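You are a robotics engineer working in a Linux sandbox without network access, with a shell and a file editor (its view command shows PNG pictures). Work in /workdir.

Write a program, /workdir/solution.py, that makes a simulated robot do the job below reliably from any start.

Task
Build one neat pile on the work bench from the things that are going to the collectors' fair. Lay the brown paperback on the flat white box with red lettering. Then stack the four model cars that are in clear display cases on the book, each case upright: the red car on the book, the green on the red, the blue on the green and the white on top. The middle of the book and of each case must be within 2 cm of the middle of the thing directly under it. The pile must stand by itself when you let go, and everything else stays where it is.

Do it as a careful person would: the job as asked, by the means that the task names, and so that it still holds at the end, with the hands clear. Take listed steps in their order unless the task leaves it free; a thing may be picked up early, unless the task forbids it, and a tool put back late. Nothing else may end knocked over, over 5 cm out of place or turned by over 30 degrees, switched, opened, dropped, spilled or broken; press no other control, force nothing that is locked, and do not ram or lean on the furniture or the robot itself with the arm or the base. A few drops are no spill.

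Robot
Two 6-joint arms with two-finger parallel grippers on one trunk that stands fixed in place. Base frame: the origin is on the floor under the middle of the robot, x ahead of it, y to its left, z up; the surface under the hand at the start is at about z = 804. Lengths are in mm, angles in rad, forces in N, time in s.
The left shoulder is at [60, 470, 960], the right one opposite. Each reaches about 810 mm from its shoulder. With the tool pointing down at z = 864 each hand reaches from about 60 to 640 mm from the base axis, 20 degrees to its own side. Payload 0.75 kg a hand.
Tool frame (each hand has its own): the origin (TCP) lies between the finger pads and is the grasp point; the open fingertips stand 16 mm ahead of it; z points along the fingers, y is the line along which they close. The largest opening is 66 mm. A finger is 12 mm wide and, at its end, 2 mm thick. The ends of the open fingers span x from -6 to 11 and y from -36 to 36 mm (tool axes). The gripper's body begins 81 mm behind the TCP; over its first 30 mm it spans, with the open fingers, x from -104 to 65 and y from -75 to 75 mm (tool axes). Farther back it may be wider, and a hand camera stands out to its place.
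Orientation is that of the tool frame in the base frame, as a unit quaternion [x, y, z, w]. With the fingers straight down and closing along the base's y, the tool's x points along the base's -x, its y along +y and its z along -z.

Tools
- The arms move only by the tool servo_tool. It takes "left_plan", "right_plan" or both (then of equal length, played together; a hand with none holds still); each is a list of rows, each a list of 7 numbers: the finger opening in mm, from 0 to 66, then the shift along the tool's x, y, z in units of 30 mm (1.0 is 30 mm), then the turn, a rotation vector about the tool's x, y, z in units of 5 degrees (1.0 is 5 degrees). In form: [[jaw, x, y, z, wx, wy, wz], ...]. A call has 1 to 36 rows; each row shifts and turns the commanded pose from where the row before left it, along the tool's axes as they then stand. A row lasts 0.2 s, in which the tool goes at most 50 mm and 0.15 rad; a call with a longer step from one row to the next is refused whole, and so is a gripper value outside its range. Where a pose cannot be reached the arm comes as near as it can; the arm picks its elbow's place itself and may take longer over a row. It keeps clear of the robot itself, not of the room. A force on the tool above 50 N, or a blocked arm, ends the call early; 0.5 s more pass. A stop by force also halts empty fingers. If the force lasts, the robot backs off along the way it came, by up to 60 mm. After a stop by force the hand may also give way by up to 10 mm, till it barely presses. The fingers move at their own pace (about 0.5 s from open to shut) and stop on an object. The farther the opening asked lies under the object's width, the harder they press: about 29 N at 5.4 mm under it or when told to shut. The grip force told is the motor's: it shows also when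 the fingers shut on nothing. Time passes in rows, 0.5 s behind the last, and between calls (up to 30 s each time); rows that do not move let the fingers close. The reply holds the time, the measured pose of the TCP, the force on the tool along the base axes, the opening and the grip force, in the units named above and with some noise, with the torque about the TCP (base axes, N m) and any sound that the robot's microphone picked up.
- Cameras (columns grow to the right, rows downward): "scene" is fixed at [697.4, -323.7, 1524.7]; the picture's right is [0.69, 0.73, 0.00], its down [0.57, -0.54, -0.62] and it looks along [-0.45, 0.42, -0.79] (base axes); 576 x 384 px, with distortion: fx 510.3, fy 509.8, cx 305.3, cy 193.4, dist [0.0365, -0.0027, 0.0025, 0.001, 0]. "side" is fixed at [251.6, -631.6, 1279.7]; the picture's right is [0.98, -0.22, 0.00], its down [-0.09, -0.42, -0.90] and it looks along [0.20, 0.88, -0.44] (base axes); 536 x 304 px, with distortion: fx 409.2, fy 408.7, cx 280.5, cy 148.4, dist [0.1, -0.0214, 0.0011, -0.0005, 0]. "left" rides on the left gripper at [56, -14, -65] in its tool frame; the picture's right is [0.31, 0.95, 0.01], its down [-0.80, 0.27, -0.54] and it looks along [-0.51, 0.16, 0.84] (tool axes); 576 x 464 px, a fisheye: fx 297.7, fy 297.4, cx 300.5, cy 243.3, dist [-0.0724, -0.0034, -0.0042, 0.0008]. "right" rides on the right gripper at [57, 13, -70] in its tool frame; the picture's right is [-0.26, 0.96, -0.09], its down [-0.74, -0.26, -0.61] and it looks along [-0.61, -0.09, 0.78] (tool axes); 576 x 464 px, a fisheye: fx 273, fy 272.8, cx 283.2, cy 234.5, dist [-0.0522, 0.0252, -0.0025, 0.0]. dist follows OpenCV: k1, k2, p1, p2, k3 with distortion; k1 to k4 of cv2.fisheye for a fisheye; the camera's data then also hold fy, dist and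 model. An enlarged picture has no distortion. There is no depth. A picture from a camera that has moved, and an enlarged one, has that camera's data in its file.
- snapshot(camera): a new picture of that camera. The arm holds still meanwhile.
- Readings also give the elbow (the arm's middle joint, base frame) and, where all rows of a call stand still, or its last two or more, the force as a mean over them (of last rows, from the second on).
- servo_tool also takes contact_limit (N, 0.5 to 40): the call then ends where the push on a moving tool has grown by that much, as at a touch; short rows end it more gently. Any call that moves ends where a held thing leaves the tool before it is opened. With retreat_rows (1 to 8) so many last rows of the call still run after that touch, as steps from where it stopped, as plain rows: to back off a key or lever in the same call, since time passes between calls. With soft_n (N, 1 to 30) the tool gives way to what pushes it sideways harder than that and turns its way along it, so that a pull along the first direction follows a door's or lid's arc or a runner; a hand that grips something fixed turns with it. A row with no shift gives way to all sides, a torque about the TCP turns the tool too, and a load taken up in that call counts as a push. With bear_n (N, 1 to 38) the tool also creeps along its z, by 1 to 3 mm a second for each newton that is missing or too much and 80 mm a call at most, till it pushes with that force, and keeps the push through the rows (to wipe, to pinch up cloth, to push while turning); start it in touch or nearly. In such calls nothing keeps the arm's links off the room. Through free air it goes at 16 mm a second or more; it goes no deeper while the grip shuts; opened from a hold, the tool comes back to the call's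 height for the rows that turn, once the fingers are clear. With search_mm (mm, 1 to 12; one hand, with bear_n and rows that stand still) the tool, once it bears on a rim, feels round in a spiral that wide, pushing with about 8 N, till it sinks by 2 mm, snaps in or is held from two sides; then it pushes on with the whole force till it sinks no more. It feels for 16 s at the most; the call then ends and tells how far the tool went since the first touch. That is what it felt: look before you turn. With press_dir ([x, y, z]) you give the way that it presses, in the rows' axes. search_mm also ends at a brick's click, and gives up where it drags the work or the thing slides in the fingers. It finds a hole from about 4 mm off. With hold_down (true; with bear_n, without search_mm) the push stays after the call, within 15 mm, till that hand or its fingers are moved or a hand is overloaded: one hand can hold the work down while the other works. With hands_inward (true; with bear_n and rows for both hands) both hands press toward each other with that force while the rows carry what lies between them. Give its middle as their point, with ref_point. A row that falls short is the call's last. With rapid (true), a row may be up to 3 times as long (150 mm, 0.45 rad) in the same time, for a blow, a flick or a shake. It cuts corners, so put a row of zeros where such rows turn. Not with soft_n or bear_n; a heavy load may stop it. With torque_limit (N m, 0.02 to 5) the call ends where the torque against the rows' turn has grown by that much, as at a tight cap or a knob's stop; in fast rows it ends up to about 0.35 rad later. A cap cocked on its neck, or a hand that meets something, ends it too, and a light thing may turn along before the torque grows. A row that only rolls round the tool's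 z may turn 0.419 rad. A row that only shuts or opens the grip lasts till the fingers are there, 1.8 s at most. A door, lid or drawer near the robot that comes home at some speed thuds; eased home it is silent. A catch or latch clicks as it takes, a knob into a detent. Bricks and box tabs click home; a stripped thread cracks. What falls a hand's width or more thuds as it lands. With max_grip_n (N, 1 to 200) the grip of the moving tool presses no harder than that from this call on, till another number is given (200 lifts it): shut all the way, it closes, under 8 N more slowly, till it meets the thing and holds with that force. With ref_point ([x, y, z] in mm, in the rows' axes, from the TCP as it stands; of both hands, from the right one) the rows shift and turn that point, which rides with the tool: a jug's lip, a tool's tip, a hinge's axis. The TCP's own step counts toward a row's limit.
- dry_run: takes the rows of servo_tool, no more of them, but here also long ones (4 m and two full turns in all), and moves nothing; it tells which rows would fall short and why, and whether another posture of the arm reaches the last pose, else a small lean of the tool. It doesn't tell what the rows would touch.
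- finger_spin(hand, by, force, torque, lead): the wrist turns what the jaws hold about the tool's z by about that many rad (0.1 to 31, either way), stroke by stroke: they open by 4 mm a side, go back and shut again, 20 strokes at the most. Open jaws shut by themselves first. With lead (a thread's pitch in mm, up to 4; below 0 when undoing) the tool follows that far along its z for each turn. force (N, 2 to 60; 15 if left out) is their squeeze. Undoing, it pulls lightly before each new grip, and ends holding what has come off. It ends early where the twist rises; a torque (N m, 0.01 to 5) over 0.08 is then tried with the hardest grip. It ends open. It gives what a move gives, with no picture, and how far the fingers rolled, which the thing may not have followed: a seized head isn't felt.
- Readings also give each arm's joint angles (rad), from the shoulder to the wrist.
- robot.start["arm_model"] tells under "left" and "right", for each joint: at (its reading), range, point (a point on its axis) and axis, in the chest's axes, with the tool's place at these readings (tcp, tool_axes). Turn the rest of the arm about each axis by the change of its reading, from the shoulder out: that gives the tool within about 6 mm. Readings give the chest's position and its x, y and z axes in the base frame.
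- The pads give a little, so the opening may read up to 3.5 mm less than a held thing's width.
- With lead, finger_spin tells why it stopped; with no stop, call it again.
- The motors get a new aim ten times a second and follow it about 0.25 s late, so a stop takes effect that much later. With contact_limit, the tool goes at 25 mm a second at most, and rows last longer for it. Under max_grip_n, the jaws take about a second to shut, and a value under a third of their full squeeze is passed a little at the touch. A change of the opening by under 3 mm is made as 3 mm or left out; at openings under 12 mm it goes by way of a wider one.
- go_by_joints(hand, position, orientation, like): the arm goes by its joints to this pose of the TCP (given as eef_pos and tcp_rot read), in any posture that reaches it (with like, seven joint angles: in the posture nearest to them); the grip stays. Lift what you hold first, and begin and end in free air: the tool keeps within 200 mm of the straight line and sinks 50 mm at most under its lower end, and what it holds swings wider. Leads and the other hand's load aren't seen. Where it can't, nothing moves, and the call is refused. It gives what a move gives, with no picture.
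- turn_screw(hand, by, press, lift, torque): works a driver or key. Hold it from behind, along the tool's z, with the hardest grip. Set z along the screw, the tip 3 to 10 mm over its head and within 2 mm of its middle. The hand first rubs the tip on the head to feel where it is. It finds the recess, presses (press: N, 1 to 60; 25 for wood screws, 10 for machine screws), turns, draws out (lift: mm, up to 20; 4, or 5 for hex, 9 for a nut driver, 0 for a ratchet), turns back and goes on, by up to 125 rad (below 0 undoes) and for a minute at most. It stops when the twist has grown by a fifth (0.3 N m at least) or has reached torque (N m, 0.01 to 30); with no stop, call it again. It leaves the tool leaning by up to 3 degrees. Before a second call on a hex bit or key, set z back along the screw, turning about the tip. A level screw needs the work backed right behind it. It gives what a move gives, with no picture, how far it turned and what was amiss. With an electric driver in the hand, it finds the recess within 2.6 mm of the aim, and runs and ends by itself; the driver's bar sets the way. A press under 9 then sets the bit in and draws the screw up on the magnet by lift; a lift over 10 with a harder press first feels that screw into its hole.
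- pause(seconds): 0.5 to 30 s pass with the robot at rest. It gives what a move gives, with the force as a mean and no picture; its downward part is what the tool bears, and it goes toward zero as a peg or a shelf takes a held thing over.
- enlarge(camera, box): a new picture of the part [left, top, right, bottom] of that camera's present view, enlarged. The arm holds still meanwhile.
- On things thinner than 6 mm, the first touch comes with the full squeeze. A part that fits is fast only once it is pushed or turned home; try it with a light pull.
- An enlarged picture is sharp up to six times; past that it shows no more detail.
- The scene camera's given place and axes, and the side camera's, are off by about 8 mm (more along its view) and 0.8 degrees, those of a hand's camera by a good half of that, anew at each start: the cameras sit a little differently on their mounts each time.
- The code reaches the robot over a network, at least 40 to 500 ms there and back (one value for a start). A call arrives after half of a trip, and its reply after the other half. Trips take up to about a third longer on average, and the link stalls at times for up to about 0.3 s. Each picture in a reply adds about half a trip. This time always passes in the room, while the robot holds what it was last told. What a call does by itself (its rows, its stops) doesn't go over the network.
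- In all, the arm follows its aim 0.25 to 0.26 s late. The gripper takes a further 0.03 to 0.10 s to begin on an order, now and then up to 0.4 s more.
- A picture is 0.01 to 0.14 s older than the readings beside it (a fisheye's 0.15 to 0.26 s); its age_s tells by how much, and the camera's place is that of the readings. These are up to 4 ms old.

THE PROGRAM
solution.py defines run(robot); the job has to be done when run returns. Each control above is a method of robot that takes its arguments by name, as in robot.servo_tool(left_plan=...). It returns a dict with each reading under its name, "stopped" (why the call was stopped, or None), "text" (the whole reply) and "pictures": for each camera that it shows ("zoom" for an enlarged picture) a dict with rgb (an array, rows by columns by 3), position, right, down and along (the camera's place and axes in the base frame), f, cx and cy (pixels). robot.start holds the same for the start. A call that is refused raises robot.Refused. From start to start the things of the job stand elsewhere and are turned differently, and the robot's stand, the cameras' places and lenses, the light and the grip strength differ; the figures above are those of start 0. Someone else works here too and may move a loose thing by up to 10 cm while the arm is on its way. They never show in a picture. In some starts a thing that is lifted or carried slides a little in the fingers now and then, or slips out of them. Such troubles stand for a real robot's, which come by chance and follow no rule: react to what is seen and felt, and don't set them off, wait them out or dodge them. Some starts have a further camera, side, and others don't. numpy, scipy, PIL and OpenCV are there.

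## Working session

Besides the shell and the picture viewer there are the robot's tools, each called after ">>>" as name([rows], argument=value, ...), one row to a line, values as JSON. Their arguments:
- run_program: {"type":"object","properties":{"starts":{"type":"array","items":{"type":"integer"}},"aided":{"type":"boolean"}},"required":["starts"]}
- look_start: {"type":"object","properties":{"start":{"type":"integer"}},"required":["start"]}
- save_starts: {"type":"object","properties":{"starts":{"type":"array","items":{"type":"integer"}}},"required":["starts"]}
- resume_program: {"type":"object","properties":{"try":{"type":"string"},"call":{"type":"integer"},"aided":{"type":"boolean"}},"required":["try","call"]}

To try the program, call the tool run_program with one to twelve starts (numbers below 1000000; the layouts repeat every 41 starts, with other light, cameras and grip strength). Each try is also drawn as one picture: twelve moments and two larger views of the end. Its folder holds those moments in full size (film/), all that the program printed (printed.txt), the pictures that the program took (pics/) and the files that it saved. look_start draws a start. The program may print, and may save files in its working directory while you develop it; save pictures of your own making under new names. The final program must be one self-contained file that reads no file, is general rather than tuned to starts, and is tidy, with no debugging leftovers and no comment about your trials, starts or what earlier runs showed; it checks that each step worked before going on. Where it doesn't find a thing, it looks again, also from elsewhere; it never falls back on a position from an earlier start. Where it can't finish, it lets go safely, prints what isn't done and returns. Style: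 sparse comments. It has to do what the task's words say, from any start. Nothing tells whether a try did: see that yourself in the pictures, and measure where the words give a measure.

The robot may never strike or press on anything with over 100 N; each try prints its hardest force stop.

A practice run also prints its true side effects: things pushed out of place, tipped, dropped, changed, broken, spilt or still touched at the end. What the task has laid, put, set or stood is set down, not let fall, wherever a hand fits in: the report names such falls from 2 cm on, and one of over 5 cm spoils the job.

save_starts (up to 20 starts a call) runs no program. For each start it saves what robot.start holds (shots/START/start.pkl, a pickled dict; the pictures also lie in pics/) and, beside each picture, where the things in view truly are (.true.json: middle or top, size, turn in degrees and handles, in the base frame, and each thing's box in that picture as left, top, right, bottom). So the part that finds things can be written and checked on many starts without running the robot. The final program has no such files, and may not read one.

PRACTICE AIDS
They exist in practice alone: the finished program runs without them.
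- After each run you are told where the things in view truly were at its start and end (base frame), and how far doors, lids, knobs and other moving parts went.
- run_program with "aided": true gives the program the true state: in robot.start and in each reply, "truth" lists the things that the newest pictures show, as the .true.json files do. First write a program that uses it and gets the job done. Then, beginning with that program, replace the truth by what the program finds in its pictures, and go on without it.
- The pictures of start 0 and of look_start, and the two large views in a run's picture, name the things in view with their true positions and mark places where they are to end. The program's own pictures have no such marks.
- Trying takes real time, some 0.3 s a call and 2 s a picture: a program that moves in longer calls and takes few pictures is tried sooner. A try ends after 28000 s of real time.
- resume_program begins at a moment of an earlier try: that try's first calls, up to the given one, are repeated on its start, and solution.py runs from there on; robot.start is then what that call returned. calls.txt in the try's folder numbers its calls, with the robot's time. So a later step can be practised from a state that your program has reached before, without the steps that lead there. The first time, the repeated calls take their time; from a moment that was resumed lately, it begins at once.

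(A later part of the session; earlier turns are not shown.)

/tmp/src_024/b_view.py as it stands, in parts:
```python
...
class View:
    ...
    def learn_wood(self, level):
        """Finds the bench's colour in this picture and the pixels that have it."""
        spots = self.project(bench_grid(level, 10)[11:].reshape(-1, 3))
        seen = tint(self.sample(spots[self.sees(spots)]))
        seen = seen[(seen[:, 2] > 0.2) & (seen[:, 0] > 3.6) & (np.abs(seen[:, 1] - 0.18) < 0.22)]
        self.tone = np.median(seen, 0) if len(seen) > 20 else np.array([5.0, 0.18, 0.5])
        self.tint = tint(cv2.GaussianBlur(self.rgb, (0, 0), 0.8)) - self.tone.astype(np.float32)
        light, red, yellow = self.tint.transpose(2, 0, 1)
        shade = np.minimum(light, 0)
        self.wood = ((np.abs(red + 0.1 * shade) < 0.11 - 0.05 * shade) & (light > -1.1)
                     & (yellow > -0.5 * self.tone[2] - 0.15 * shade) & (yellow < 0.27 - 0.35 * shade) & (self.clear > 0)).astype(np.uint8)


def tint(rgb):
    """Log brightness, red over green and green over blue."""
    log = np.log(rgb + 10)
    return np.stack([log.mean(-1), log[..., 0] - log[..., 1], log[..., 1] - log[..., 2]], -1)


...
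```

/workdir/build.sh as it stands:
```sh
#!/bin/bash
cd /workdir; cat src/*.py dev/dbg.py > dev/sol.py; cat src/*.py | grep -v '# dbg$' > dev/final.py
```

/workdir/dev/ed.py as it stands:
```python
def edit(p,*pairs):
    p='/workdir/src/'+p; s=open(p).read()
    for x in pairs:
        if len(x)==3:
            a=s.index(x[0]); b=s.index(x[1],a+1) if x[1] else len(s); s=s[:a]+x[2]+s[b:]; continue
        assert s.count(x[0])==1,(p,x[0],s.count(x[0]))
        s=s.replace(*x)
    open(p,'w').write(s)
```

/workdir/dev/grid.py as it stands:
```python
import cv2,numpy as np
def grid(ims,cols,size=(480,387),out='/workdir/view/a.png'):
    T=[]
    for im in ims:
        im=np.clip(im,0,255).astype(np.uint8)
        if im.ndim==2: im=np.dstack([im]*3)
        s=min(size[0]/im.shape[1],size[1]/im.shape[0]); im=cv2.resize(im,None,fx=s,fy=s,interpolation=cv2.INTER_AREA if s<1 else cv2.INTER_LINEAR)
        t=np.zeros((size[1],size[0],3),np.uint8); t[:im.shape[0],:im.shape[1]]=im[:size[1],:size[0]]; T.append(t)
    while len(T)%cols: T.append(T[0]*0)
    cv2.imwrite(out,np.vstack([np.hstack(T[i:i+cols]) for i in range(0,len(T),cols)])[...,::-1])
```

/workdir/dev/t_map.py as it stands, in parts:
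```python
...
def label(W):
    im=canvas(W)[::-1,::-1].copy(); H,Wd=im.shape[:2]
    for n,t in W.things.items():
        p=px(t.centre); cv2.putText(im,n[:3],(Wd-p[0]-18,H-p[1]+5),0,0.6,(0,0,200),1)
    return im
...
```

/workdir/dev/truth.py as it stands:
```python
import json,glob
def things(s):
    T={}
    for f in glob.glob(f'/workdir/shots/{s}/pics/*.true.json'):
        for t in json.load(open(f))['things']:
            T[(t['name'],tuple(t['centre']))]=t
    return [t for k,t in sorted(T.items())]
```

```bash
cd /workdir && cat src/f_world.py; cat dev/t_wood.py dev/t_clutter.py dev/t_plan.py
```

```text
# ---------------------------------------------------------------- room to move

CLUTTER_HEIGHT = 57.0
PLATE_FRONT, PLATE_TOP = 150.0, 836.0
HAND_BLOCKS = (((-23, -75, -108), (21, 75, -81)), ((21, -16, -118), (65, 16, -92)), ((40, -26, -92), (66, 26, -58)),
               ((-36, -26, -150), (26, 26, -108)), ((-104, -26, -150), (-36, 26, -106)), ((-32, -32, -232), (32, 32, -150)))


@functools.lru_cache(maxsize=None)
def hand_points(jaw):
    """Points on the hand's surface, each with the room that it needs."""
    parts = [skin(np.subtract(high, low) / 2, 16) + np.add(high, low) / 2 for low, high in HAND_BLOCKS]
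    for s in (1, -1):
        sections = finger_sections(jaw, s)
        sections = np.concatenate([sections, (sections + np.roll(sections, 1, 1)) / 2], 1)
        parts += [np.linspace(a, b, n, endpoint=False).reshape(-1, 3) for a, b, n in zip(sections, sections[1:], (12, 2, 3))]
    points = np.concatenate(parts)
    return np.c_[points, np.interp(-points[:, 2], (10, 81, 200), (1.5, 6, 10))]


def load_points(thing, grip, room, sag=0):
    """The same for a held thing, which may come to hang lower by sag; grip is the tool's pose in the thing's axes."""
    points = apply(inverse(grip), skin(thing.half + sag / 2 * UP, 16) - sag / 2 * UP)
    return np.c_[points, np.full(len(points), room)]


def above(across, height):
    """Distance from a block, given the distance from its footprint and the height over its top."""
    return np.hypot(np.maximum(across, 0), np.maximum(height, 0)) + np.minimum(np.maximum(across, height), 0)


class World:
    """The things of the job, and the rest as blocks wherever the bench's bare wood was not seen."""

    def __init__(self, bench, things, views, failed_grasps):
        self.bench, self.things, self.failed_grasps = bench, things, failed_grasps
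        self.bare = self.seen = self.lids = 0
        self.slack = 0.0
        self.note(views)

    def note(self, views):
        grid = bench_grid(self.bench.level, 2)
        points, shape = grid.reshape(-1, 3), grid.shape[:2]
        book, under, beside = self.things.get("book"), 0, np.full(len(points), np.inf)
        if book:
            under = ((book.centre - points) @ book.pose[:3, 2] - book.half[2]) / max(book.pose[2, 2], 0.1)
            beside = book.distance(points + under[:, None] * UP)
        for view in views:
            pixels, ray = view.project(points), points - view.eye
            span = np.linalg.norm(ray, axis=1)
            good = view.sees(pixels) & (view.focal[0] / span > 0.5) & (-ray[:, 2] / span > 0.3)
            for thing in self.things.values():
                if not thing.cased or thing.top > self.bench.level + 60:
                    good &= ~thing.hides(view.eye, points)
            light, red, _ = view.sample(pixels, view.tint).T
            shadow = (beside < 25) & (light < -0.15) & (np.abs(red - 0.22) < 0.22)
            self.bare, self.seen = self.bare + (good & (shadow | (view.sample(pixels, view.wood) > 0))), self.seen + good

        def stray_black(view):
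            image = blackness(view)
            for known in self.things.values():
                cv2.fillConvexPoly(image, cv2.convexHull(np.round(view.project(known.corners)).astype(np.int32)), 0)
            return image

        lids = ndimage.binary_opening(blend(views, grid + 44 * UP, stray_black)[..., 0] > 0.3, np.ones((7, 7))).ravel()
        self.lids = self.lids | (lids & (len(views) > 8))
        for thing in self.things.values():
            self.bare[thing.distance(points + 6 * UP) < 5] += 100
        taken = (self.lids > 0) | (self.bare < np.maximum(np.clip(self.seen // 2, 1, 2), 0.36 * self.seen))
        height = np.where(taken & (self.bench.inset(points) > 6 + 70 * self.lids), CLUTTER_HEIGHT, 0)
        hidden = (beside < 4) & (self.seen == 0)
        height = np.where(beside < 4, np.minimum(height, under * ((under > 8) & ~hidden)), height)
        blocked = ndimage.binary_opening(height.reshape(shape) > 0, np.ones((4, 4)))
        patches = ndimage.label(ndimage.binary_dilation(blocked, iterations=3))[0] * blocked
        blocked &= (np.bincount(patches.ravel()) > 65)[patches]
        outside, nearest = ndimage.distance_transform_edt(~blocked, 2, return_indices=True)
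        self.across = np.where(blocked, 1 - ndimage.distance_transform_edt(blocked, 2), outside - 1)
        self.height = height.reshape(shape)[tuple(nearest)] + self.bench.level
        self.hidden = ndimage.distance_transform_edt(hidden.reshape(shape), 2)

    def having(self, *things, without=(), slack=None):
        """A variant of this world; with slack 1 the margins that a plan keeps in reserve are given up."""
        other = copy.copy(self)
        other.slack = self.slack if slack is None else slack
        other.things = {t.name: t for t in (*self.things.values(), *things) if t.name not in without}
        return other

    def cells(self, points):
        cells = np.clip((points[..., :2] - BENCH_CORNER) / 2 + 0.5, 0, np.subtract(self.across.shape, 1)).astype(int)
        return cells[..., 0], cells[..., 1]

    def doubt(self, points):
        """How deep the points reach into the part under the book that no picture showed."""
        return self.hidden[self.cells(points)].max()

    def clearance(self, points, without=()):
        z, cells = points[..., 2], self.cells(points)
        room = [above(self.across[cells], z - self.height[cells]), above(-self.bench.inset(points) - 8, z - self.bench.level),
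                above(points[..., 0] - PLATE_FRONT, z - PLATE_TOP)]
        return np.min(room + [thing.distance(points) for name, thing in self.things.items() if name not in without], 0)

    def gap(self, poses, points, without=()):
        """The least room to spare for the tool's points over the poses."""
        poses = np.reshape(poses, (-1, 4, 4))
        placed = points[:, :3] @ poses[:, :3, :3].transpose(0, 2, 1) + poses[:, None, :3, 3]
        return (self.clearance(placed, without) - points[:, 3]).min() + 3 * self.slack


def arm_gap(world, arm, q):
    """The hand's room to spare from its own arm and the robot's post, and the forearm's from the things."""
    pose, _, (shoulder, _, elbow, wrist, _, _) = arm.chain(q)
    points = apply(pose, hand_points(OPEN)[:, :3][hand_points(OPEN)[:, 2] > -151][::3])
    room = [world.clearance(np.linspace(wrist, elbow, 10)).min() - 52]
    for a, b, radius in ((elbow, wrist + 40 * unit(elbow - wrist), 30), (shoulder, elbow, 60),
                         (shoulder - 130 * UP, shoulder, 110), (800 * UP, 1600 * UP, 80)):
        share = np.clip((points - a) @ (b - a) / np.sum((b - a) ** 2), 0, 1)
        room.append(np.linalg.norm(points - a - share[:, None] * (b - a), axis=1).min() - radius)
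    return min(room) + 8 * world.slack


def plate_gap(arm, q):
    """The hand's distance from the robot's plate, as the arm's own guard reckons it."""
    x, _, z = apply(arm.chain(q - arm.calibrated)[0], hand_points(OPEN)[:, :3]).T
    return above(x - PLATE_FRONT, z - PLATE_TOP).min()


def end_posture(world, arm, q, poses):
    """The posture after going straight through the poses, or None if that comes too near to the arm's limits."""
    path, spare = arm.trace(q, poses[:1] + through(poses)), 1 - world.slack
    if path is None or np.abs(path)[:, 4].min() < 0.08 + 0.12 * spare:
        return None
    if np.any((path < arm.limits[0] + 0.1 * spare) | (path > arm.limits[1] - 0.1 * spare)):
        return None
    if max(map(arm.span, poses)) > arm.reach - 9 * spare:
        return None
    if min(plate_gap(arm, q) for q in path) < 5 + 8 * spare:
        return None
    return path[-1] if all(arm_gap(world, arm, q) > 0 for q in path[::2] + path[-1:]) else None


def through(poses, step=25):
    """Evenly spaced poses along straight legs, the first left out."""
    out = []
    for a, b in zip(poses, poses[1:]):
        gap = difference(a, b)
        count = int(max(np.linalg.norm(gap[:3]), 200 * np.linalg.norm(gap[3:])) / step) + 1
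        out += [nudged(a, gap * t) for t in np.arange(1, count + 1) / count]
    return out


def joint_route(world, arm, start, goal):
    """Postures by which the empty hand gets to the goal well clear of everything, or None."""
    points = hand_points(OPEN)

    def room(a, b):
        path = np.linspace(a, b, int(np.abs(a - b).max() / 0.08) + 2)
        if min(arm_gap(world, arm, q) for q in path[1:]) < -9:
            return -np.inf
        return world.gap([arm.chain(q)[0] for q in path], points)

    wanted = min(25, room(start, start) - 3, room(goal, goal) - 3)
    if room(start, goal) > wanted:
        return [goal]
    rng = np.random.default_rng(0)
    vias = start + (goal - start) * rng.random((300, 1)) + rng.normal(size=(300, 6)) * [0.25, 0.25, 0.25, 0.5, 0.5, 0.5]
    vias = np.clip(vias - [0, 0.25, 0, 0, 0, 0], *arm.limits)
    for via in sorted(vias, key=lambda q: np.linalg.norm(q - start) + np.linalg.norm(q - goal)):
        if abs(via[4]) > 0.2 and arm.postures(arm.chain(via)[0]) and min(room(start, via), room(via, goal)) > wanted:
            return [via, goal]
    return None


def carry_route(world, arm, q, goal, points):
    """Straight legs from the posture to the goal that keep the load clear, or None."""
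    start = arm.chain(q)[0]
    top = max(start[2, 3], goal[2, 3])
    for lift, early, pull in itertools.product((0, 35, 70), (0.35, 0.0), (0, 60)):
        legs = [start]
        for share in (early, 1 - early):
            via = between(start, goal, share)
            inward = unit(arm.shoulder - via[:3, 3]) * [1, 1, 0]
            legs.append(shifted(via, (top + lift - via[2, 3]) * UP + pull * inward))
        legs.append(goal)
        if end_posture(world, arm, q, legs) is not None and world.gap(through(legs), points) > 0:
            return legs[1:]
    return None


import sys,pickle; sys.path.insert(0,'/workdir/dev')
from sol import *
from grid import grid
views,bench=pickle.load(open('/workdir/cache/V%s.pk'%sys.argv[1],'rb')); ims=[]
for i in map(int,sys.argv[2:]):
    v=views[i]; v.learn_wood(bench.level); im=np.ascontiguousarray(v.rgb.clip(0,255).astype(np.uint8))
    cv2.drawContours(im,cv2.findContours((v.wood>0).astype(np.uint8),cv2.RETR_LIST,1)[0],-1,(0,0,255),1); ims.append(im)
print(len(views)); grid(ims,3,(480,380))
"""Clutter maps on cached surveys: false and missed area (cm2) against the truth; saves cache/world<start>.pk"""
import sys,pickle; sys.path.insert(0,'/workdir/dev')
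from sol import *
import truth
for s in sys.argv[1:]:
    views,bench=pickle.load(open('/workdir/cache/V%s.pk'%s,'rb')); things=pickle.load(open('/workdir/cache/T%s.pk'%s,'rb'))
    for v in views: v.learn_wood(bench.level)
    W=World(bench,things,views,[]); pickle.dump(W,open('/workdir/cache/world%s.pk'%s,'wb'))
    G=bench_grid(bench.level,2); TT=truth.things(s); off=things['box'].centre-next(t['centre'] for t in TT if t['name']=='document box')
    zone=(bench.inset(G)>10)&(G[...,0]<640)&(np.abs(G[...,1])<400); d=np.full(G.shape[:2],99.); miss=[]
    for t in TT:
        if t['name'] in('paperback','document box','cased model car') or 'size' not in t: continue
        h=np.array(t['size'][:2])/2 if t.get('tilt',0)<20 or t.get('tilt')>160 else np.full(2,max(t['size'])/2)
        e=(np.abs((G-off-t['centre'])@rz(t['yaw']*DEG))[...,:2]-h).max(-1); d=np.minimum(d,e)
        if t['foot_top_z'][1]+off[2]>bench.level+17 and 'wheel' not in t['name']:
            m=(e<-4)&zone&(W.hidden==0)
            if m.any() and W.across[m].max()>9: miss.append('%s:%.0f'%(t['name'].replace(' ','')[:8],W.across[m].max()))
    print('%s F%.0f'%(s,((W.across<0)&(d>25)&zone).sum()*.04),*miss,end=' | ',flush=True)
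import sys,time,pickle; sys.path.insert(0,'/workdir/dev')
from sol import *
from sheet import load
class R: pass
def arms_of(s):
    r=R(); r.start=load(s); return [Arm(r,h) for h in HANDS]
def show(p):
    if p is None: return 'NONE'
    t=p.way_down.thing
    if p.grip is None: return 'push %s c%.1f %s'%(p.arm.hand[0],p.cost,(t.centre-p.way_in.thing.centre)[:2].round())
    if p.partner: return 'CLASP c%.1f %s y%.0f'%(p.cost,[(*apply(q.grip,TIP)[:2].round().astype(int).tolist(),round(np.arccos(-q.grip[2,2])/DEG)) for q in (p,p.partner)],wrap(yaw_of(t.pose)/DEG,180))
    w=p.way_in.poses[2]; d=p.way_down.poses[2]; P=lambda w:-np.arcsin(np.clip(w[2,2],-1,1))/DEG
    return '%s %s c%.0f(%.0f %.0f) %s p%.0f>%.0f%s z%.0f y%.0f'%(t.name,p.arm.hand[0],p.cost,p.way_in.cost,p.way_down.cost,apply(p.grip,TIP).round().astype(int)[:2],P(w),P(d),'' if p.way_in.jaw==66 else ' j%d'%p.way_in.jaw,t.centre[2],wrap(yaw_of(t.pose)/DEG,180))
def simulate(W,arms):
    out=[]
    for _ in range(14):
        if pile_count(W.things)==6: break
        t=time.time(); p=next_plan(W,arms,True); out.append(show(p)+(' %.0fs'%(time.time()-t) if time.time()-t>3 else ''))
        if p is None: break
        if joint_route(W,p.arm,posture_at(p.arm,*PARK),p.posture) is None: out.append('NOROUTE')
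        W=W.having(p.way_down.thing)
    return ' | '.join(out)
if __name__=='__main__':
  for s in map(int,sys.argv[1:]):
    W=pickle.load(open(f'/workdir/cache/world{s}.pk','rb')); W=W[0] if isinstance(W,tuple) else W; print(s,'box y%.0f'%wrap(yaw_of(W.things['box'].pose)/DEG,180),simulate(W,arms_of(s%41)),flush=True)
```

```bash
cd /workdir && cat src/d_arm.py; OMP_NUM_THREADS=1 python dev/t_wood.py 30 0 1 2 5 8 12
```

```text
# ---------------------------------------------------------------- arms

OPEN = 66.0
TIP = np.array([5.0, 0.0, 16.0])
JOINT_STIFFNESS = np.array([160, 180, 260, 85, 160, 20]) * 1e3


def between(a, b, share):
    return nudged(a, difference(a, b) * share)


def line(a, b, step):
    """Poses from a (left out) to b, eased at both ends and at most step mm apart."""
    gap = difference(a, b)
    count = int(np.ceil(1.5 * max(np.linalg.norm(gap[:3]), 260 * np.linalg.norm(gap[3:]), 1e-3) / step))
    return [nudged(a, gap * t * t * (3 - 2 * t)) for t in np.arange(1, count + 1) / count]


def call(arms, control, **arguments):
    try:
        reply = control(**arguments)
        stopped = reply["stopped"]
        for arm in arms:
            arm.take(reply)
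    except arms[0].robot.Refused as refusal:
        stopped = str(refusal)
    if stopped:
        for arm in arms:
            arm.aim = arm.chain(arm.read + arm.lag(arm.read, arm.side))[0]
        raise Retry(f"a move was stopped: {stopped}")


def play(arms, plans):
    """Plays each arm's rows, all together."""
    count = max(map(len, plans))
    plans = np.array([rows + [rows[-1][:1] + [0] * 6] * (count - len(rows)) for rows in plans])
    for part in np.array_split(plans, (count + 35) // 36, 1):
        call(arms, arms[0].robot.servo_tool, **{arm.hand + "_plan": rows.tolist() for arm, rows in zip(arms, part)})


class Arm:
    """One arm. Its poses are those of the true fingers: the read joint angles plus calibrated offsets."""

    def __init__(self, robot, hand):
        self.robot, self.hand = robot, hand
        model = robot.start["arm_model"][hand]
        point = np.array(model["point"])
        self.sign = np.sign(model["axis"][0][2])
        self.shoulder = point[1] + robot.start["chest position"]
        self.links = np.linalg.norm([point[3] - point[1], point[5] - point[3], model["tcp"] - point[5]], axis=1)
        upper = (point[3] - point[1]) @ rz(self.sign * model["at"][0])
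        self.bend = np.arctan2(upper[0], upper[2]) - model["at"][1]
        self.limits = np.delete(model["range"], 2, 0).T + [[0.1], [-0.1]]
        self.reach, self.lifts_within = self.links[0] + self.links[1] - 7, np.inf
        self.offset, self.calibrated = np.zeros(6), np.zeros(6)
        self.side, self.trim = np.zeros(6), np.zeros(6)
        self.jaw, self.held, self.mount, self.way_out = OPEN, None, None, []
        self.take(robot.start)
        self.aim = self.chain(self.read)[0]

    def take(self, reply):
        self.reading = frame(Rotation.from_quat(reply[self.hand + "_tcp_rot"]).as_matrix(), reply[self.hand + "_eef_pos"])
        self.read = np.delete(reply[self.hand + "_joint angles"], 2)
        self.read += self.joint_step(self.read, difference(self.chain(self.read)[0], self.reading), 200)
        self.width = reply[self.hand + "_gripper_width"]

    @property
    def joints(self):
        return self.read + self.offset

    @property
    def pose(self):
        return self.chain(self.joints)[0]

    def chain(self, q):
        """The tool's pose, and each joint's axis and a point on it."""
        waist = rz(self.sign * q[0])
        elbow = self.shoulder + (waist @ ry(q[1] + self.bend))[:, 2] * self.links[0]
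        fore = waist @ ry(q[1] + q[2])
        wrist = elbow + fore[:, 2] * self.links[1]
        rolled = fore @ rz(self.sign * q[3])
        rot = rolled @ ry(q[4]) @ rz(self.sign * q[5])
        axes = np.array([self.sign * UP, waist[:, 1], waist[:, 1], self.sign * fore[:, 2], rolled[:, 1], self.sign * rot[:, 2]])
        points = np.array([self.shoulder, self.shoulder, elbow, wrist, wrist, wrist])
        return frame(rot, wrist + rot[:, 2] * self.links[2]), axes, points

    def joint_step(self, q, gap, damping):
        pose, axes, points = self.chain(q)
        jac = np.c_[np.cross(axes, pose[:3, 3] - points), 200 * axes]
        return np.linalg.solve(jac @ jac.T + damping ** 2 * np.eye(6), jac @ np.r_[gap[:3], 200 * gap[3:]])

    def span(self, pose):
        """The wrist's distance from the shoulder."""
        return np.linalg.norm(apply(pose, -self.links[2] * UP) - self.shoulder)

    def stretch(self, pose):
        """The lever by which a load in the hand bears on the shoulder."""
        return np.linalg.norm((pose[:3, 3] - self.shoulder)[:2])

    def postures(self, pose):
        """The joint angles, well inside their limits, that put the tool at the pose."""
        upper, fore, hand = self.links
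        wrist = pose[:3, 3] - pose[:3, 2] * hand - self.shoulder
        span = np.linalg.norm(wrist)
        if not 180 < span < self.reach:
            return []
        waist, slope = np.arctan2(wrist[1], wrist[0]), np.arccos(wrist[2] / span)
        first = slope - np.arccos((upper ** 2 + span ** 2 - fore ** 2) / (2 * upper * span)) - self.bend
        second = slope + np.arccos((fore ** 2 + span ** 2 - upper ** 2) / (2 * fore * span))
        rot = (rz(waist) @ ry(second)).T @ pose[:3, :3]
        both = (np.array([self.sign * waist, first, second - first, self.sign * np.arctan2(s * rot[1, 2], s * rot[0, 2]),
                          s * np.arccos(np.clip(rot[2, 2], -1, 1)), self.sign * np.arctan2(s * rot[2, 1], -s * rot[2, 0])])
                for s in (1, -1))
        return [q for q in both if np.all((q > self.limits[0]) & (q < self.limits[1]))]

    def trace(self, q, poses):
        """The joint angles along the poses, or None where the arm cannot follow them smoothly."""
        path = []
        for pose in poses:
            near = [p for p in self.postures(pose) if np.abs(p - q).max() < 0.45]
            if not near:
                return None
            q = near[0]
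            path.append(q)
        return path

    def lag(self, q, side, push=(0, 0, 0)):
        """How far the motors' aim has to lie beyond the joints to overcome weight and friction, and to push with the fingertips."""
        pose, axes, points = self.chain(q)
        out = np.cross(axes[1], UP)
        elbow = (points[3] - points[2]) @ out / 300 + 0.147 * pose[:3, 2] @ out
        shoulder = elbow + 1.23 * (points[2] - points[1]) @ out / 300
        load = np.r_[0, -0.0147 * shoulder, -0.0049 * elbow, 0.0058 * axes[3:] @ np.cross(pose[:3, 2], UP)]
        load += np.cross(axes, apply(pose, TIP) - points) @ push / JOINT_STIFFNESS
        return load + side * (np.r_[0.0027, 0.0064, 0.0011 + 0.0041 * abs(elbow), 0.002, 0.002, 0.0028] + 0.55 * np.abs(load))

    def aim_for(self, q, last, push=(0, 0, 0)):
        share = np.minimum(np.abs(q - last) / 0.0015, 1)
        self.side += (np.sign(q - last) - self.side) * share
        q = q - self.offset
        return self.chain(q + self.lag(q, self.side, push) + self.trim)[0]

    def rows_to(self, aims, jaws):
        rows = []
        for aim, jaw in zip(aims, jaws):
            gap = difference(self.aim, aim)
            count = int(max(np.linalg.norm(gap[:3]) / 45, np.linalg.norm(gap[3:]) / 0.14)) + 1
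            for _ in range(count):
                step = inverse(self.aim) @ nudged(self.aim, gap / count)
                rows.append([float(jaw), *(step[:3, 3] / 30), *(log_rot(step[:3, :3]) / (5 * DEG))])
                self.aim = nudged(self.aim, gap / count)
        self.jaw = jaws[-1]
        return rows

    def aims_along(self, poses, pushes):
        path = self.trace(self.joints, poses)
        if path is None:
            raise Retry(f"the {self.hand} arm cannot follow its path")
        return [self.aim_for(*step) for step in zip(path, [self.joints] + path, pushes)]

    def follow(self, poses, jaws=None):
        aims = self.aims_along(poses, np.zeros((len(poses), 3)))
        play([self], [self.rows_to(aims, [self.jaw] * len(aims) if jaws is None else jaws)])

    def retrim(self):
        """In free air, takes what the lag's model missed into account from now on."""
        asked = self.read + self.lag(self.read, self.side) + self.trim
        self.trim = np.clip(self.trim + self.joint_step(asked, difference(self.chain(asked)[0], self.aim), 20), -0.03, 0.03)

    def move(self, goal, step=20, within=None):
        """Goes straight to the goal; with within, corrects until it is that near."""
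        self.follow(line(self.pose, goal, step))
        for _ in range(3 if within else 0):
            gap = difference(self.pose, goal)
            if np.linalg.norm(gap[:3]) > 14:
                raise Retry(f"the {self.hand} hand is held up")
            self.retrim()
            if np.linalg.norm(np.r_[gap[:3], 80 * gap[3:]]) < within:
                break
            self.follow([goal])

    def withdraw(self):
        """Goes through the poses of its way out, slowly to the first."""
        for step in [7] + [14] * len(self.way_out):
            if self.way_out:
                self.move(self.way_out.pop(0), step)

    def swing(self, q):
        """Goes to the posture by the joints."""
        self.trim = np.zeros(6)
        aim = self.aim_for(q, self.joints)
        call([self], self.robot.go_by_joints, hand=self.hand, position=aim[:3, 3].tolist(),
             orientation=Rotation.from_matrix(aim[:3, :3]).as_quat().tolist(), like=np.insert(q - self.offset, 2, 0).tolist())
        self.aim = aim

    def grip(self, jaw):
        play([self], [self.rows_to([self.aim] * 2, [jaw] * 2)])


class Clasp:
    """Both arms with a thing wedged between them; grips are the hands' poses in the thing's axes."""

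    def __init__(self, arms, grips):
        self.arms, self.grips, self.force = arms, grips, 0.0

    @property
    def pose(self):
        poses = [arm.pose @ inverse(grip) for arm, grip in zip(self.arms, self.grips)]
        return between(*poses, 0.5)

    def check_hold(self):
        now, meant = (np.linalg.norm(apply(a, TIP) - apply(b, TIP)) for a, b in ([arm.pose for arm in self.arms], self.grips))
        dbg("clasp", now - meant)  # dbg
        if now < meant - 12:
            raise Retry("the book is not between the fingers")

    def follow(self, poses, force):
        aims, forces = [], np.interp(range(len(poses)), (-1, 2), (self.force, force))
        for arm, grip in zip(self.arms, self.grips):
            inward = np.array(poses)[:, :3, :3] @ unit(apply(grip, TIP) * [-1, -1, 0])
            aims.append(arm.aims_along(np.array(poses) @ grip, forces[:, None] * inward))
        self.force = force
        play(self.arms, [arm.rows_to(part, [arm.jaw] * len(part)) for arm, part in zip(self.arms, aims)])

    def squeeze(self, force):
        self.follow([self.pose] * 4, force)

    def move(self, goal, step):
        """Friction in the joints takes from the squeeze on the way up and adds to it on the way down."""
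        self.follow(line(self.pose, goal, step), 14 + 3 * unit(difference(self.pose, goal)[:3])[2])


# ---------------------------------------------------------------- the hand's shape, in tool axes

def finger_outline(width):
    edges = []
    for s in (1, -1):
        tip, outer, back, ridge, root = (np.array([x, s * (width / 2 + y), z]) for x, y, z in (
            (9.87, 0, 16.2), (9.87, 2.1, 16.2), (0.12, 0, 16.2), (18.1, 18.9, -23.9), (-18, 4.9, -35.5)))
        edges += [(outer, ridge, np.array([-1.0, -s, 0])), (tip, back, -UP), (back, root, np.array([1.0, s, 0]))]
    return Outline(edges, 1.5, 1.0)


def finger_sections(width, s, hollow=0.0):
    """The corners of a finger's cross-sections from the tip to the root, where its inner face lies back by hollow."""
    return np.array([[(x, s * (width / 2 + y), z) for x, y in ((low, inner), (high, inner), (high, outer), (low, outer))]
                     for z, low, high, inner, outer in ((16.2, -1, 11, 0, 2.5), (-40, -24, 23, hollow, 27),
                                                        (-55, -30, 26, hollow, 27), (-81, -18, 18, hollow, 27))])


def fit_mount(view, width):
    """The hand camera's pose against the fingers that it sees (the view is in tool axes), and its covariance."""
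    ridges, shift = finger_outline(width), np.zeros(3)
    ridges.keep(ridges.edge % 3 == 0)
    for span, step, blur in ((18, 3, 5), (4, 1, 2)):
        grid = shift + np.array(list(itertools.product(np.arange(-span, span + 1, step), repeat=3)))
        shift = grid[np.argmax(edge_merit(view, ridges, np.array([frame(pos=-g) for g in grid]), True, blur))]
    outline, delta, sigma = finger_outline(width), np.r_[shift, 0, 0, 0], np.repeat([5, 0.45 * DEG], 3)
    for reach in (14, 8, 5, 3, 3):
        view.pose = nudged(view.given, delta)
        pixels, normals = outline.in_picture(view, np.eye(4))
        offsets, weights = nearest_edges(view, pixels, normals, reach, True)

        def residuals(x):
            miss = np.sum((view.project(outline.points, nudged(view.given, x)) - pixels) * normals, 1) - offsets
            return miss * weights, x / sigma

        delta, cov = least_squares(residuals, delta, sigma)
    return nudged(view.given, delta), cov


def calibrate(scene, level, arms, mount_covs, sights):
    """Fits the scene camera's pose, the bench's height, the joint offsets and the mounts to the grain that
    the hands saw. sights holds (arm, read joints, ties, the scene camera's rays to the same spots)."""
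    each = np.r_[np.array([1.0, 0.5, 0.5, 2.5, 2.0, 3.5]) * DEG, np.ones(6)]
    sigma = np.r_[[8] * 3, [0.8 * DEG] * 3, 8, each, each]
    roots = [np.linalg.cholesky(cov + np.diag(np.repeat([0.3, 0.02 * DEG], 3) ** 2)) for cov in mount_covs]

    def of_arm(x, arm):
        i = arms.index(arm)
        part = x[7 + 12 * i:19 + 12 * i]
        return part[:6], nudged(arm.mount, roots[i] @ part[6:])

    def residuals(x):
        errors = []
        for arm, read, ties, rays in sights:
            offset, mount = of_arm(x, arm)
            spots = on_level(nudged(scene, x[:6]), rays, level + x[6])
            errors.append(0.4 * tie_errors(arm.chain(read + offset)[0] @ mount, ties, level + x[6], spots))
        return np.concatenate(errors), x / sigma

    x, _ = least_squares(residuals, np.zeros(len(sigma)), sigma, 25)
    for arm in arms:
        arm.calibrated, arm.mount = of_arm(x, arm)
        arm.offset = arm.calibrated.copy()
    return nudged(scene, x[:6]), level + x[6]


16
```

View /workdir/view/a.png

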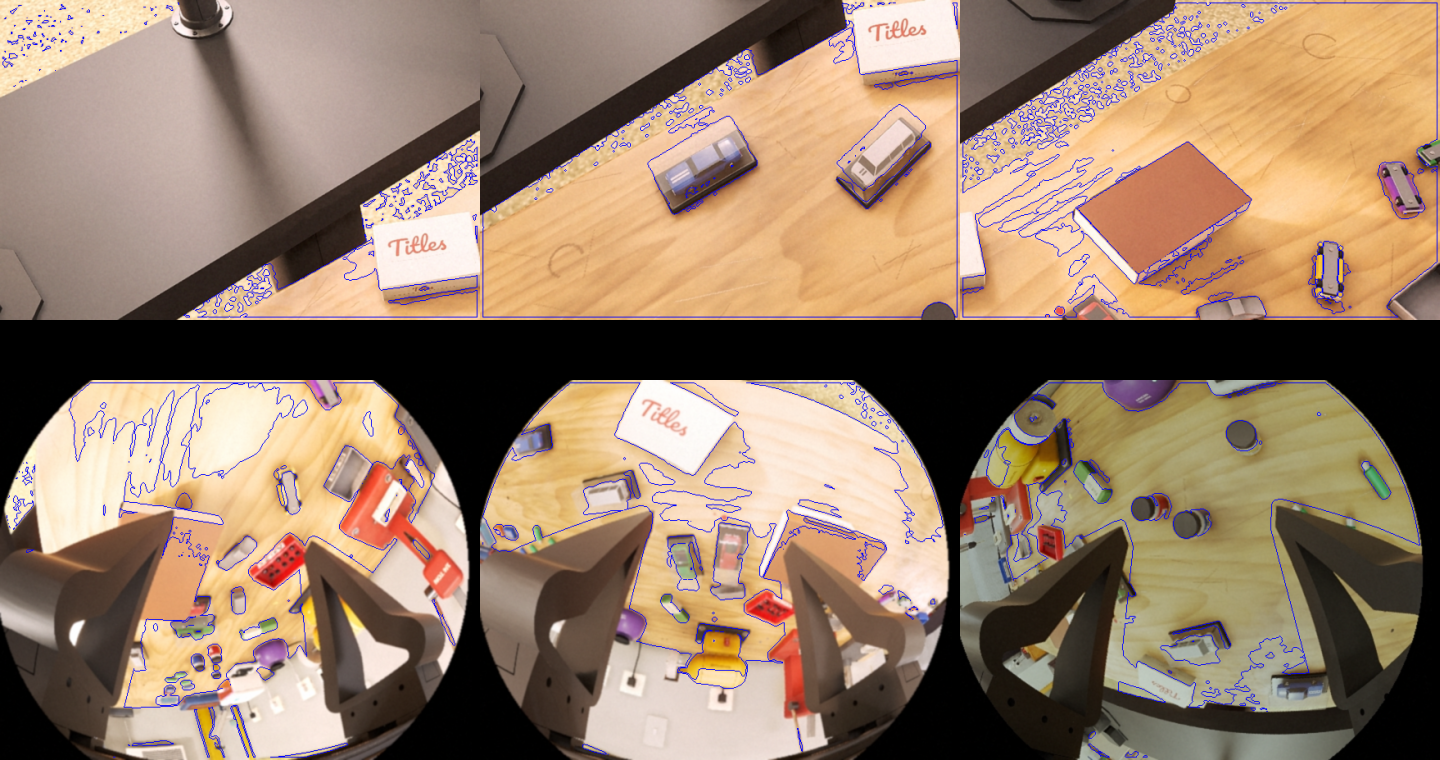

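```bash
cd /workdir && grep -n "\.wood\|\.tint\|\.tone" src/*.py | grep -v "^src/b_view" ; cat > /tmp/e.py <<'EOF'
import sys; sys.path.insert(0,'/workdir/dev')
from ed import edit
edit('b_view.py',('        self.wood = ((np.abs(red + 0.1','\n\ndef tint','''        wood = ((np.abs(red + 0.1 * shade) < 0.11 - 0.05 * shade) & (light > -1.1)
                & (yellow > -0.5 * self.tone[2] - 0.15 * shade) & (yellow < 0.27 - 0.35 * shade))
        glare = (light > 0) & (np.abs(red + 0.05) < 0.15) & (yellow < 0) & (yellow > -0.88 * self.tone[2])
        smooth = ndimage.morphological_gradient(light, 3) < 0.05
        patches = ndimage.label((wood | glare) & smooth)[0].ravel()
        woody = np.bincount(patches, wood.ravel()) > 0.25 * np.bincount(patches)
        self.wood = (wood | (glare & smooth & woody[patches].reshape(wood.shape))) & self.clear
'''))
EOF
python /tmp/e.py && ./build.sh && OMP_NUM_THREADS=1 python dev/t_wood.py 30 0 1 2 5 8 12 && cat cache/list | OMP_NUM_THREADS=1 xargs -P2 -n3 python dev/t_clutter.py
```

```text
src/e_things.py:159:    return view.tint * [1, 2, 2]
src/e_things.py:163:    return ramp(-view.tint[..., 0], 0.4, 1.0)
src/e_things.py:167:    return ramp(-view.tint[..., 2] / view.tone[2], 0.25, 0.7) * ramp(view.tint[..., 0], -0.14, 0.06)
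src/e_things.py:171:    return ramp(view.tint[..., 1], 0.12, 0.35) * ramp(-view.tint[..., 2] / view.tone[2], 0.1, 0.5)
src/e_things.py:175:    light, red, yellow = view.tint.transpose(2, 0, 1)
src/e_things.py:181:    light, red, yellow = view.tint.transpose(2, 0, 1)
src/e_things.py:182:    red, yellow = red + 0.75 * view.tone[1], yellow + 0.85 * view.tone[2]
src/f_world.py:55:            light, red, _ = view.sample(pixels, view.tint).T
src/f_world.py:57:            self.bare, self.seen = self.bare + (good & (shadow | (view.sample(pixels, view.wood) > 0))), self.seen + good
16
33 F55 | 40 F7 | 5 F92 | 16 F35 | 11 F0 | 2 F58 | 1 F115 | 13 F4 | 10 F0 | 15 F91 | 3 F17 partsbox:45 | 12 F9 partsbox:33 | 6 F16 dullfast:22 | 17 F143 | 18 F6 partsbox:50 rebuilts:11 | 7 F5 | 19 F10 partsbox:56 | 9 F43 partsbox:63 | 24 F7 partsbox:11 | 20 F19 | 28 F18 | 21 F49 | 32 F4 | 22 F39 partsbox:33 | 8 F4 partsbox:39 rebuilts:18 | 25 F46 partsbox:53 | 57 F34 | 26 F6 | 98 F26 dullvanb:15 | 29 F8 dullvanb:12 partsbox:19 polishin:34 rebuilts:79 | 30 F46 | 31 F5 dullvanb:28 partsbox:53 | 34 F0 partsbox:46 rebuilts:19 | 
```

View /workdir/view/a.png

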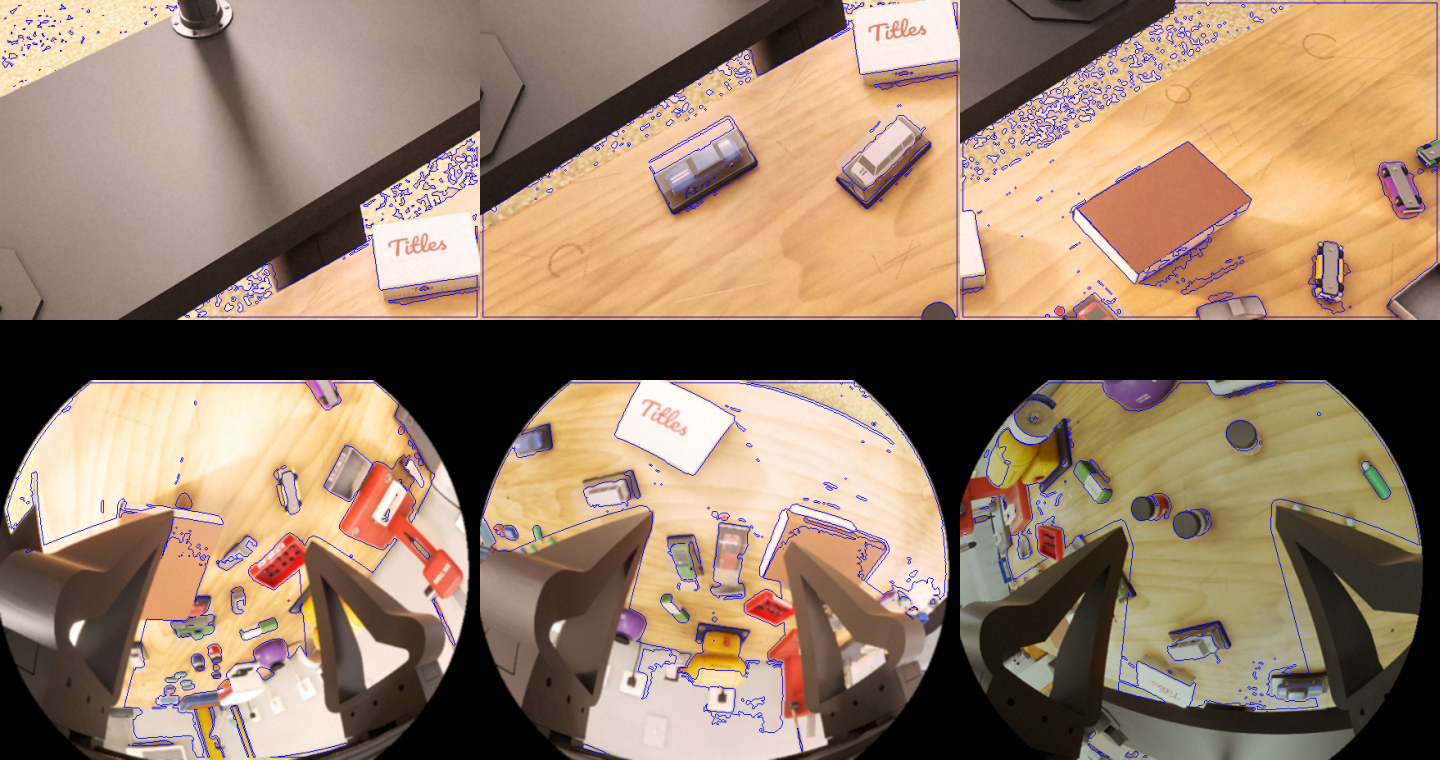

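```bash
cd /workdir && cp dev/sol.py /tmp/sol_new.py && cp dev/sol027.py dev/sol.py && echo 6 98 29 31 18 8 34 3 | OMP_NUM_THREADS=1 xargs -P2 -n4 python dev/t_clutter.py; cp /tmp/sol_new.py dev/sol.py; echo;  echo 6 98 29 31 18 8 34 3 | OMP_NUM_THREADS=1 xargs -P2 -n4 python dev/t_clutter.py; cat dev/t_map.py
```

```text
18 F6 partsbox:50 rebuilts:11 | 6 F16 | 8 F4 partsbox:39 rebuilts:18 | 98 F26 dullvanb:15 | 29 F54 dullvanb:10 partsbox:19 polishin:34 rebuilts:23 | 34 F0 partsbox:46 rebuilts:19 | 31 F5 dullvanb:15 partsbox:53 | 3 F17 partsbox:45 | 
18 F6 partsbox:50 rebuilts:11 | 6 F16 dullfast:22 | 8 F4 partsbox:39 rebuilts:18 | 98 F26 dullvanb:15 | 29 F8 dullvanb:12 partsbox:19 polishin:34 rebuilts:79 | 34 F0 partsbox:46 rebuilts:19 | 31 F5 dullvanb:28 partsbox:53 | 3 F17 partsbox:45 | from t_plan2 import *
def label(W):
    im=canvas(W)[::-1,::-1].copy(); H,Wd=im.shape[:2]
    for n,t in W.things.items():
        p=px(t.centre); cv2.putText(im,n[:3],(Wd-p[0]-18,H-p[1]+5),0,0.6,(0,0,200),1)
    return im
if __name__=='__main__':
    ims=[]
    for s in sys.argv[1:]:
        W=pickle.load(open(f'/workdir/cache/world{s}.pk','rb')); W=W[0] if isinstance(W,tuple) else W; ims.append(label(W)[60:,100:-100])
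        b=W.things['book']; print(s,'book',b.centre,round(yaw_of(b.pose)/DEG),b.pose[:3,2].round(2)*100,'box',W.things['box'].centre,round(yaw_of(W.things['box'].pose)/DEG),'edge',W.bench.edge,round(W.bench.slant,2))
    grid(ims,2,(560,333))
```

```bash
cd /workdir && cat > /tmp/e.py <<'EOF'
import sys; sys.path.insert(0,'/workdir/dev')
from ed import edit
edit('b_view.py',('        smooth = ndimage.morph','        woody =','''        smooth = np.maximum(*(ndimage.morphological_gradient(image, 3) for image in (light, yellow))) < 0.05
        patches = ndimage.label(ndimage.binary_opening((wood | glare) & smooth, np.ones((5, 5))))[0].ravel()
'''),('''(glare & smooth & woody[patches].reshape(wood.shape))''','''(glare & (woody[patches] & (patches > 0)).reshape(wood.shape))'''))
EOF
python /tmp/e.py && ./build.sh && echo 6 98 29 31 30 | OMP_NUM_THREADS=1 xargs -P2 -n3 python dev/t_clutter.py; python - <<'EOF'
import sys; sys.path.insert(0,'/workdir/dev')
import truth
for t in truth.things('29'):
    if t['name'].startswith(('rebuilt','polish','paperb')): print(t['name'],t['centre'],t['size'],t.get('tilt'))
EOF
OMP_NUM_THREADS=1 python dev/t_map.py 29 30
```

```text
6 F16 | 31 F5 dullvanb:15 partsbox:53 | 98 F26 dullvanb:15 | 30 F53 | 29 F8 dullvanb:10 partsbox:19 polishin:34 rebuilts:23 | paperback [455.0, 237.0, 869.0] [22.0, 112.0, 178.0] 90
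polishing compound bar [650.0, -66.0, 819.0] [100.0, 28.0, 24.0] 0
rebuilt sedan [590.0, 334.0, 818.0] [78.0, 29.0, 22.0] 0
29 book [454.5 232.1 865.6] 87 [  0.  -0. 100.] box [321.5  37.2 818.3] 110 edge 242.0 0.06
30 book [473.6 246.4 868.7] 85 [ -0.  -0. 100.] box [322.8  13.9 818.9] 60 edge 254.0 0.07
```

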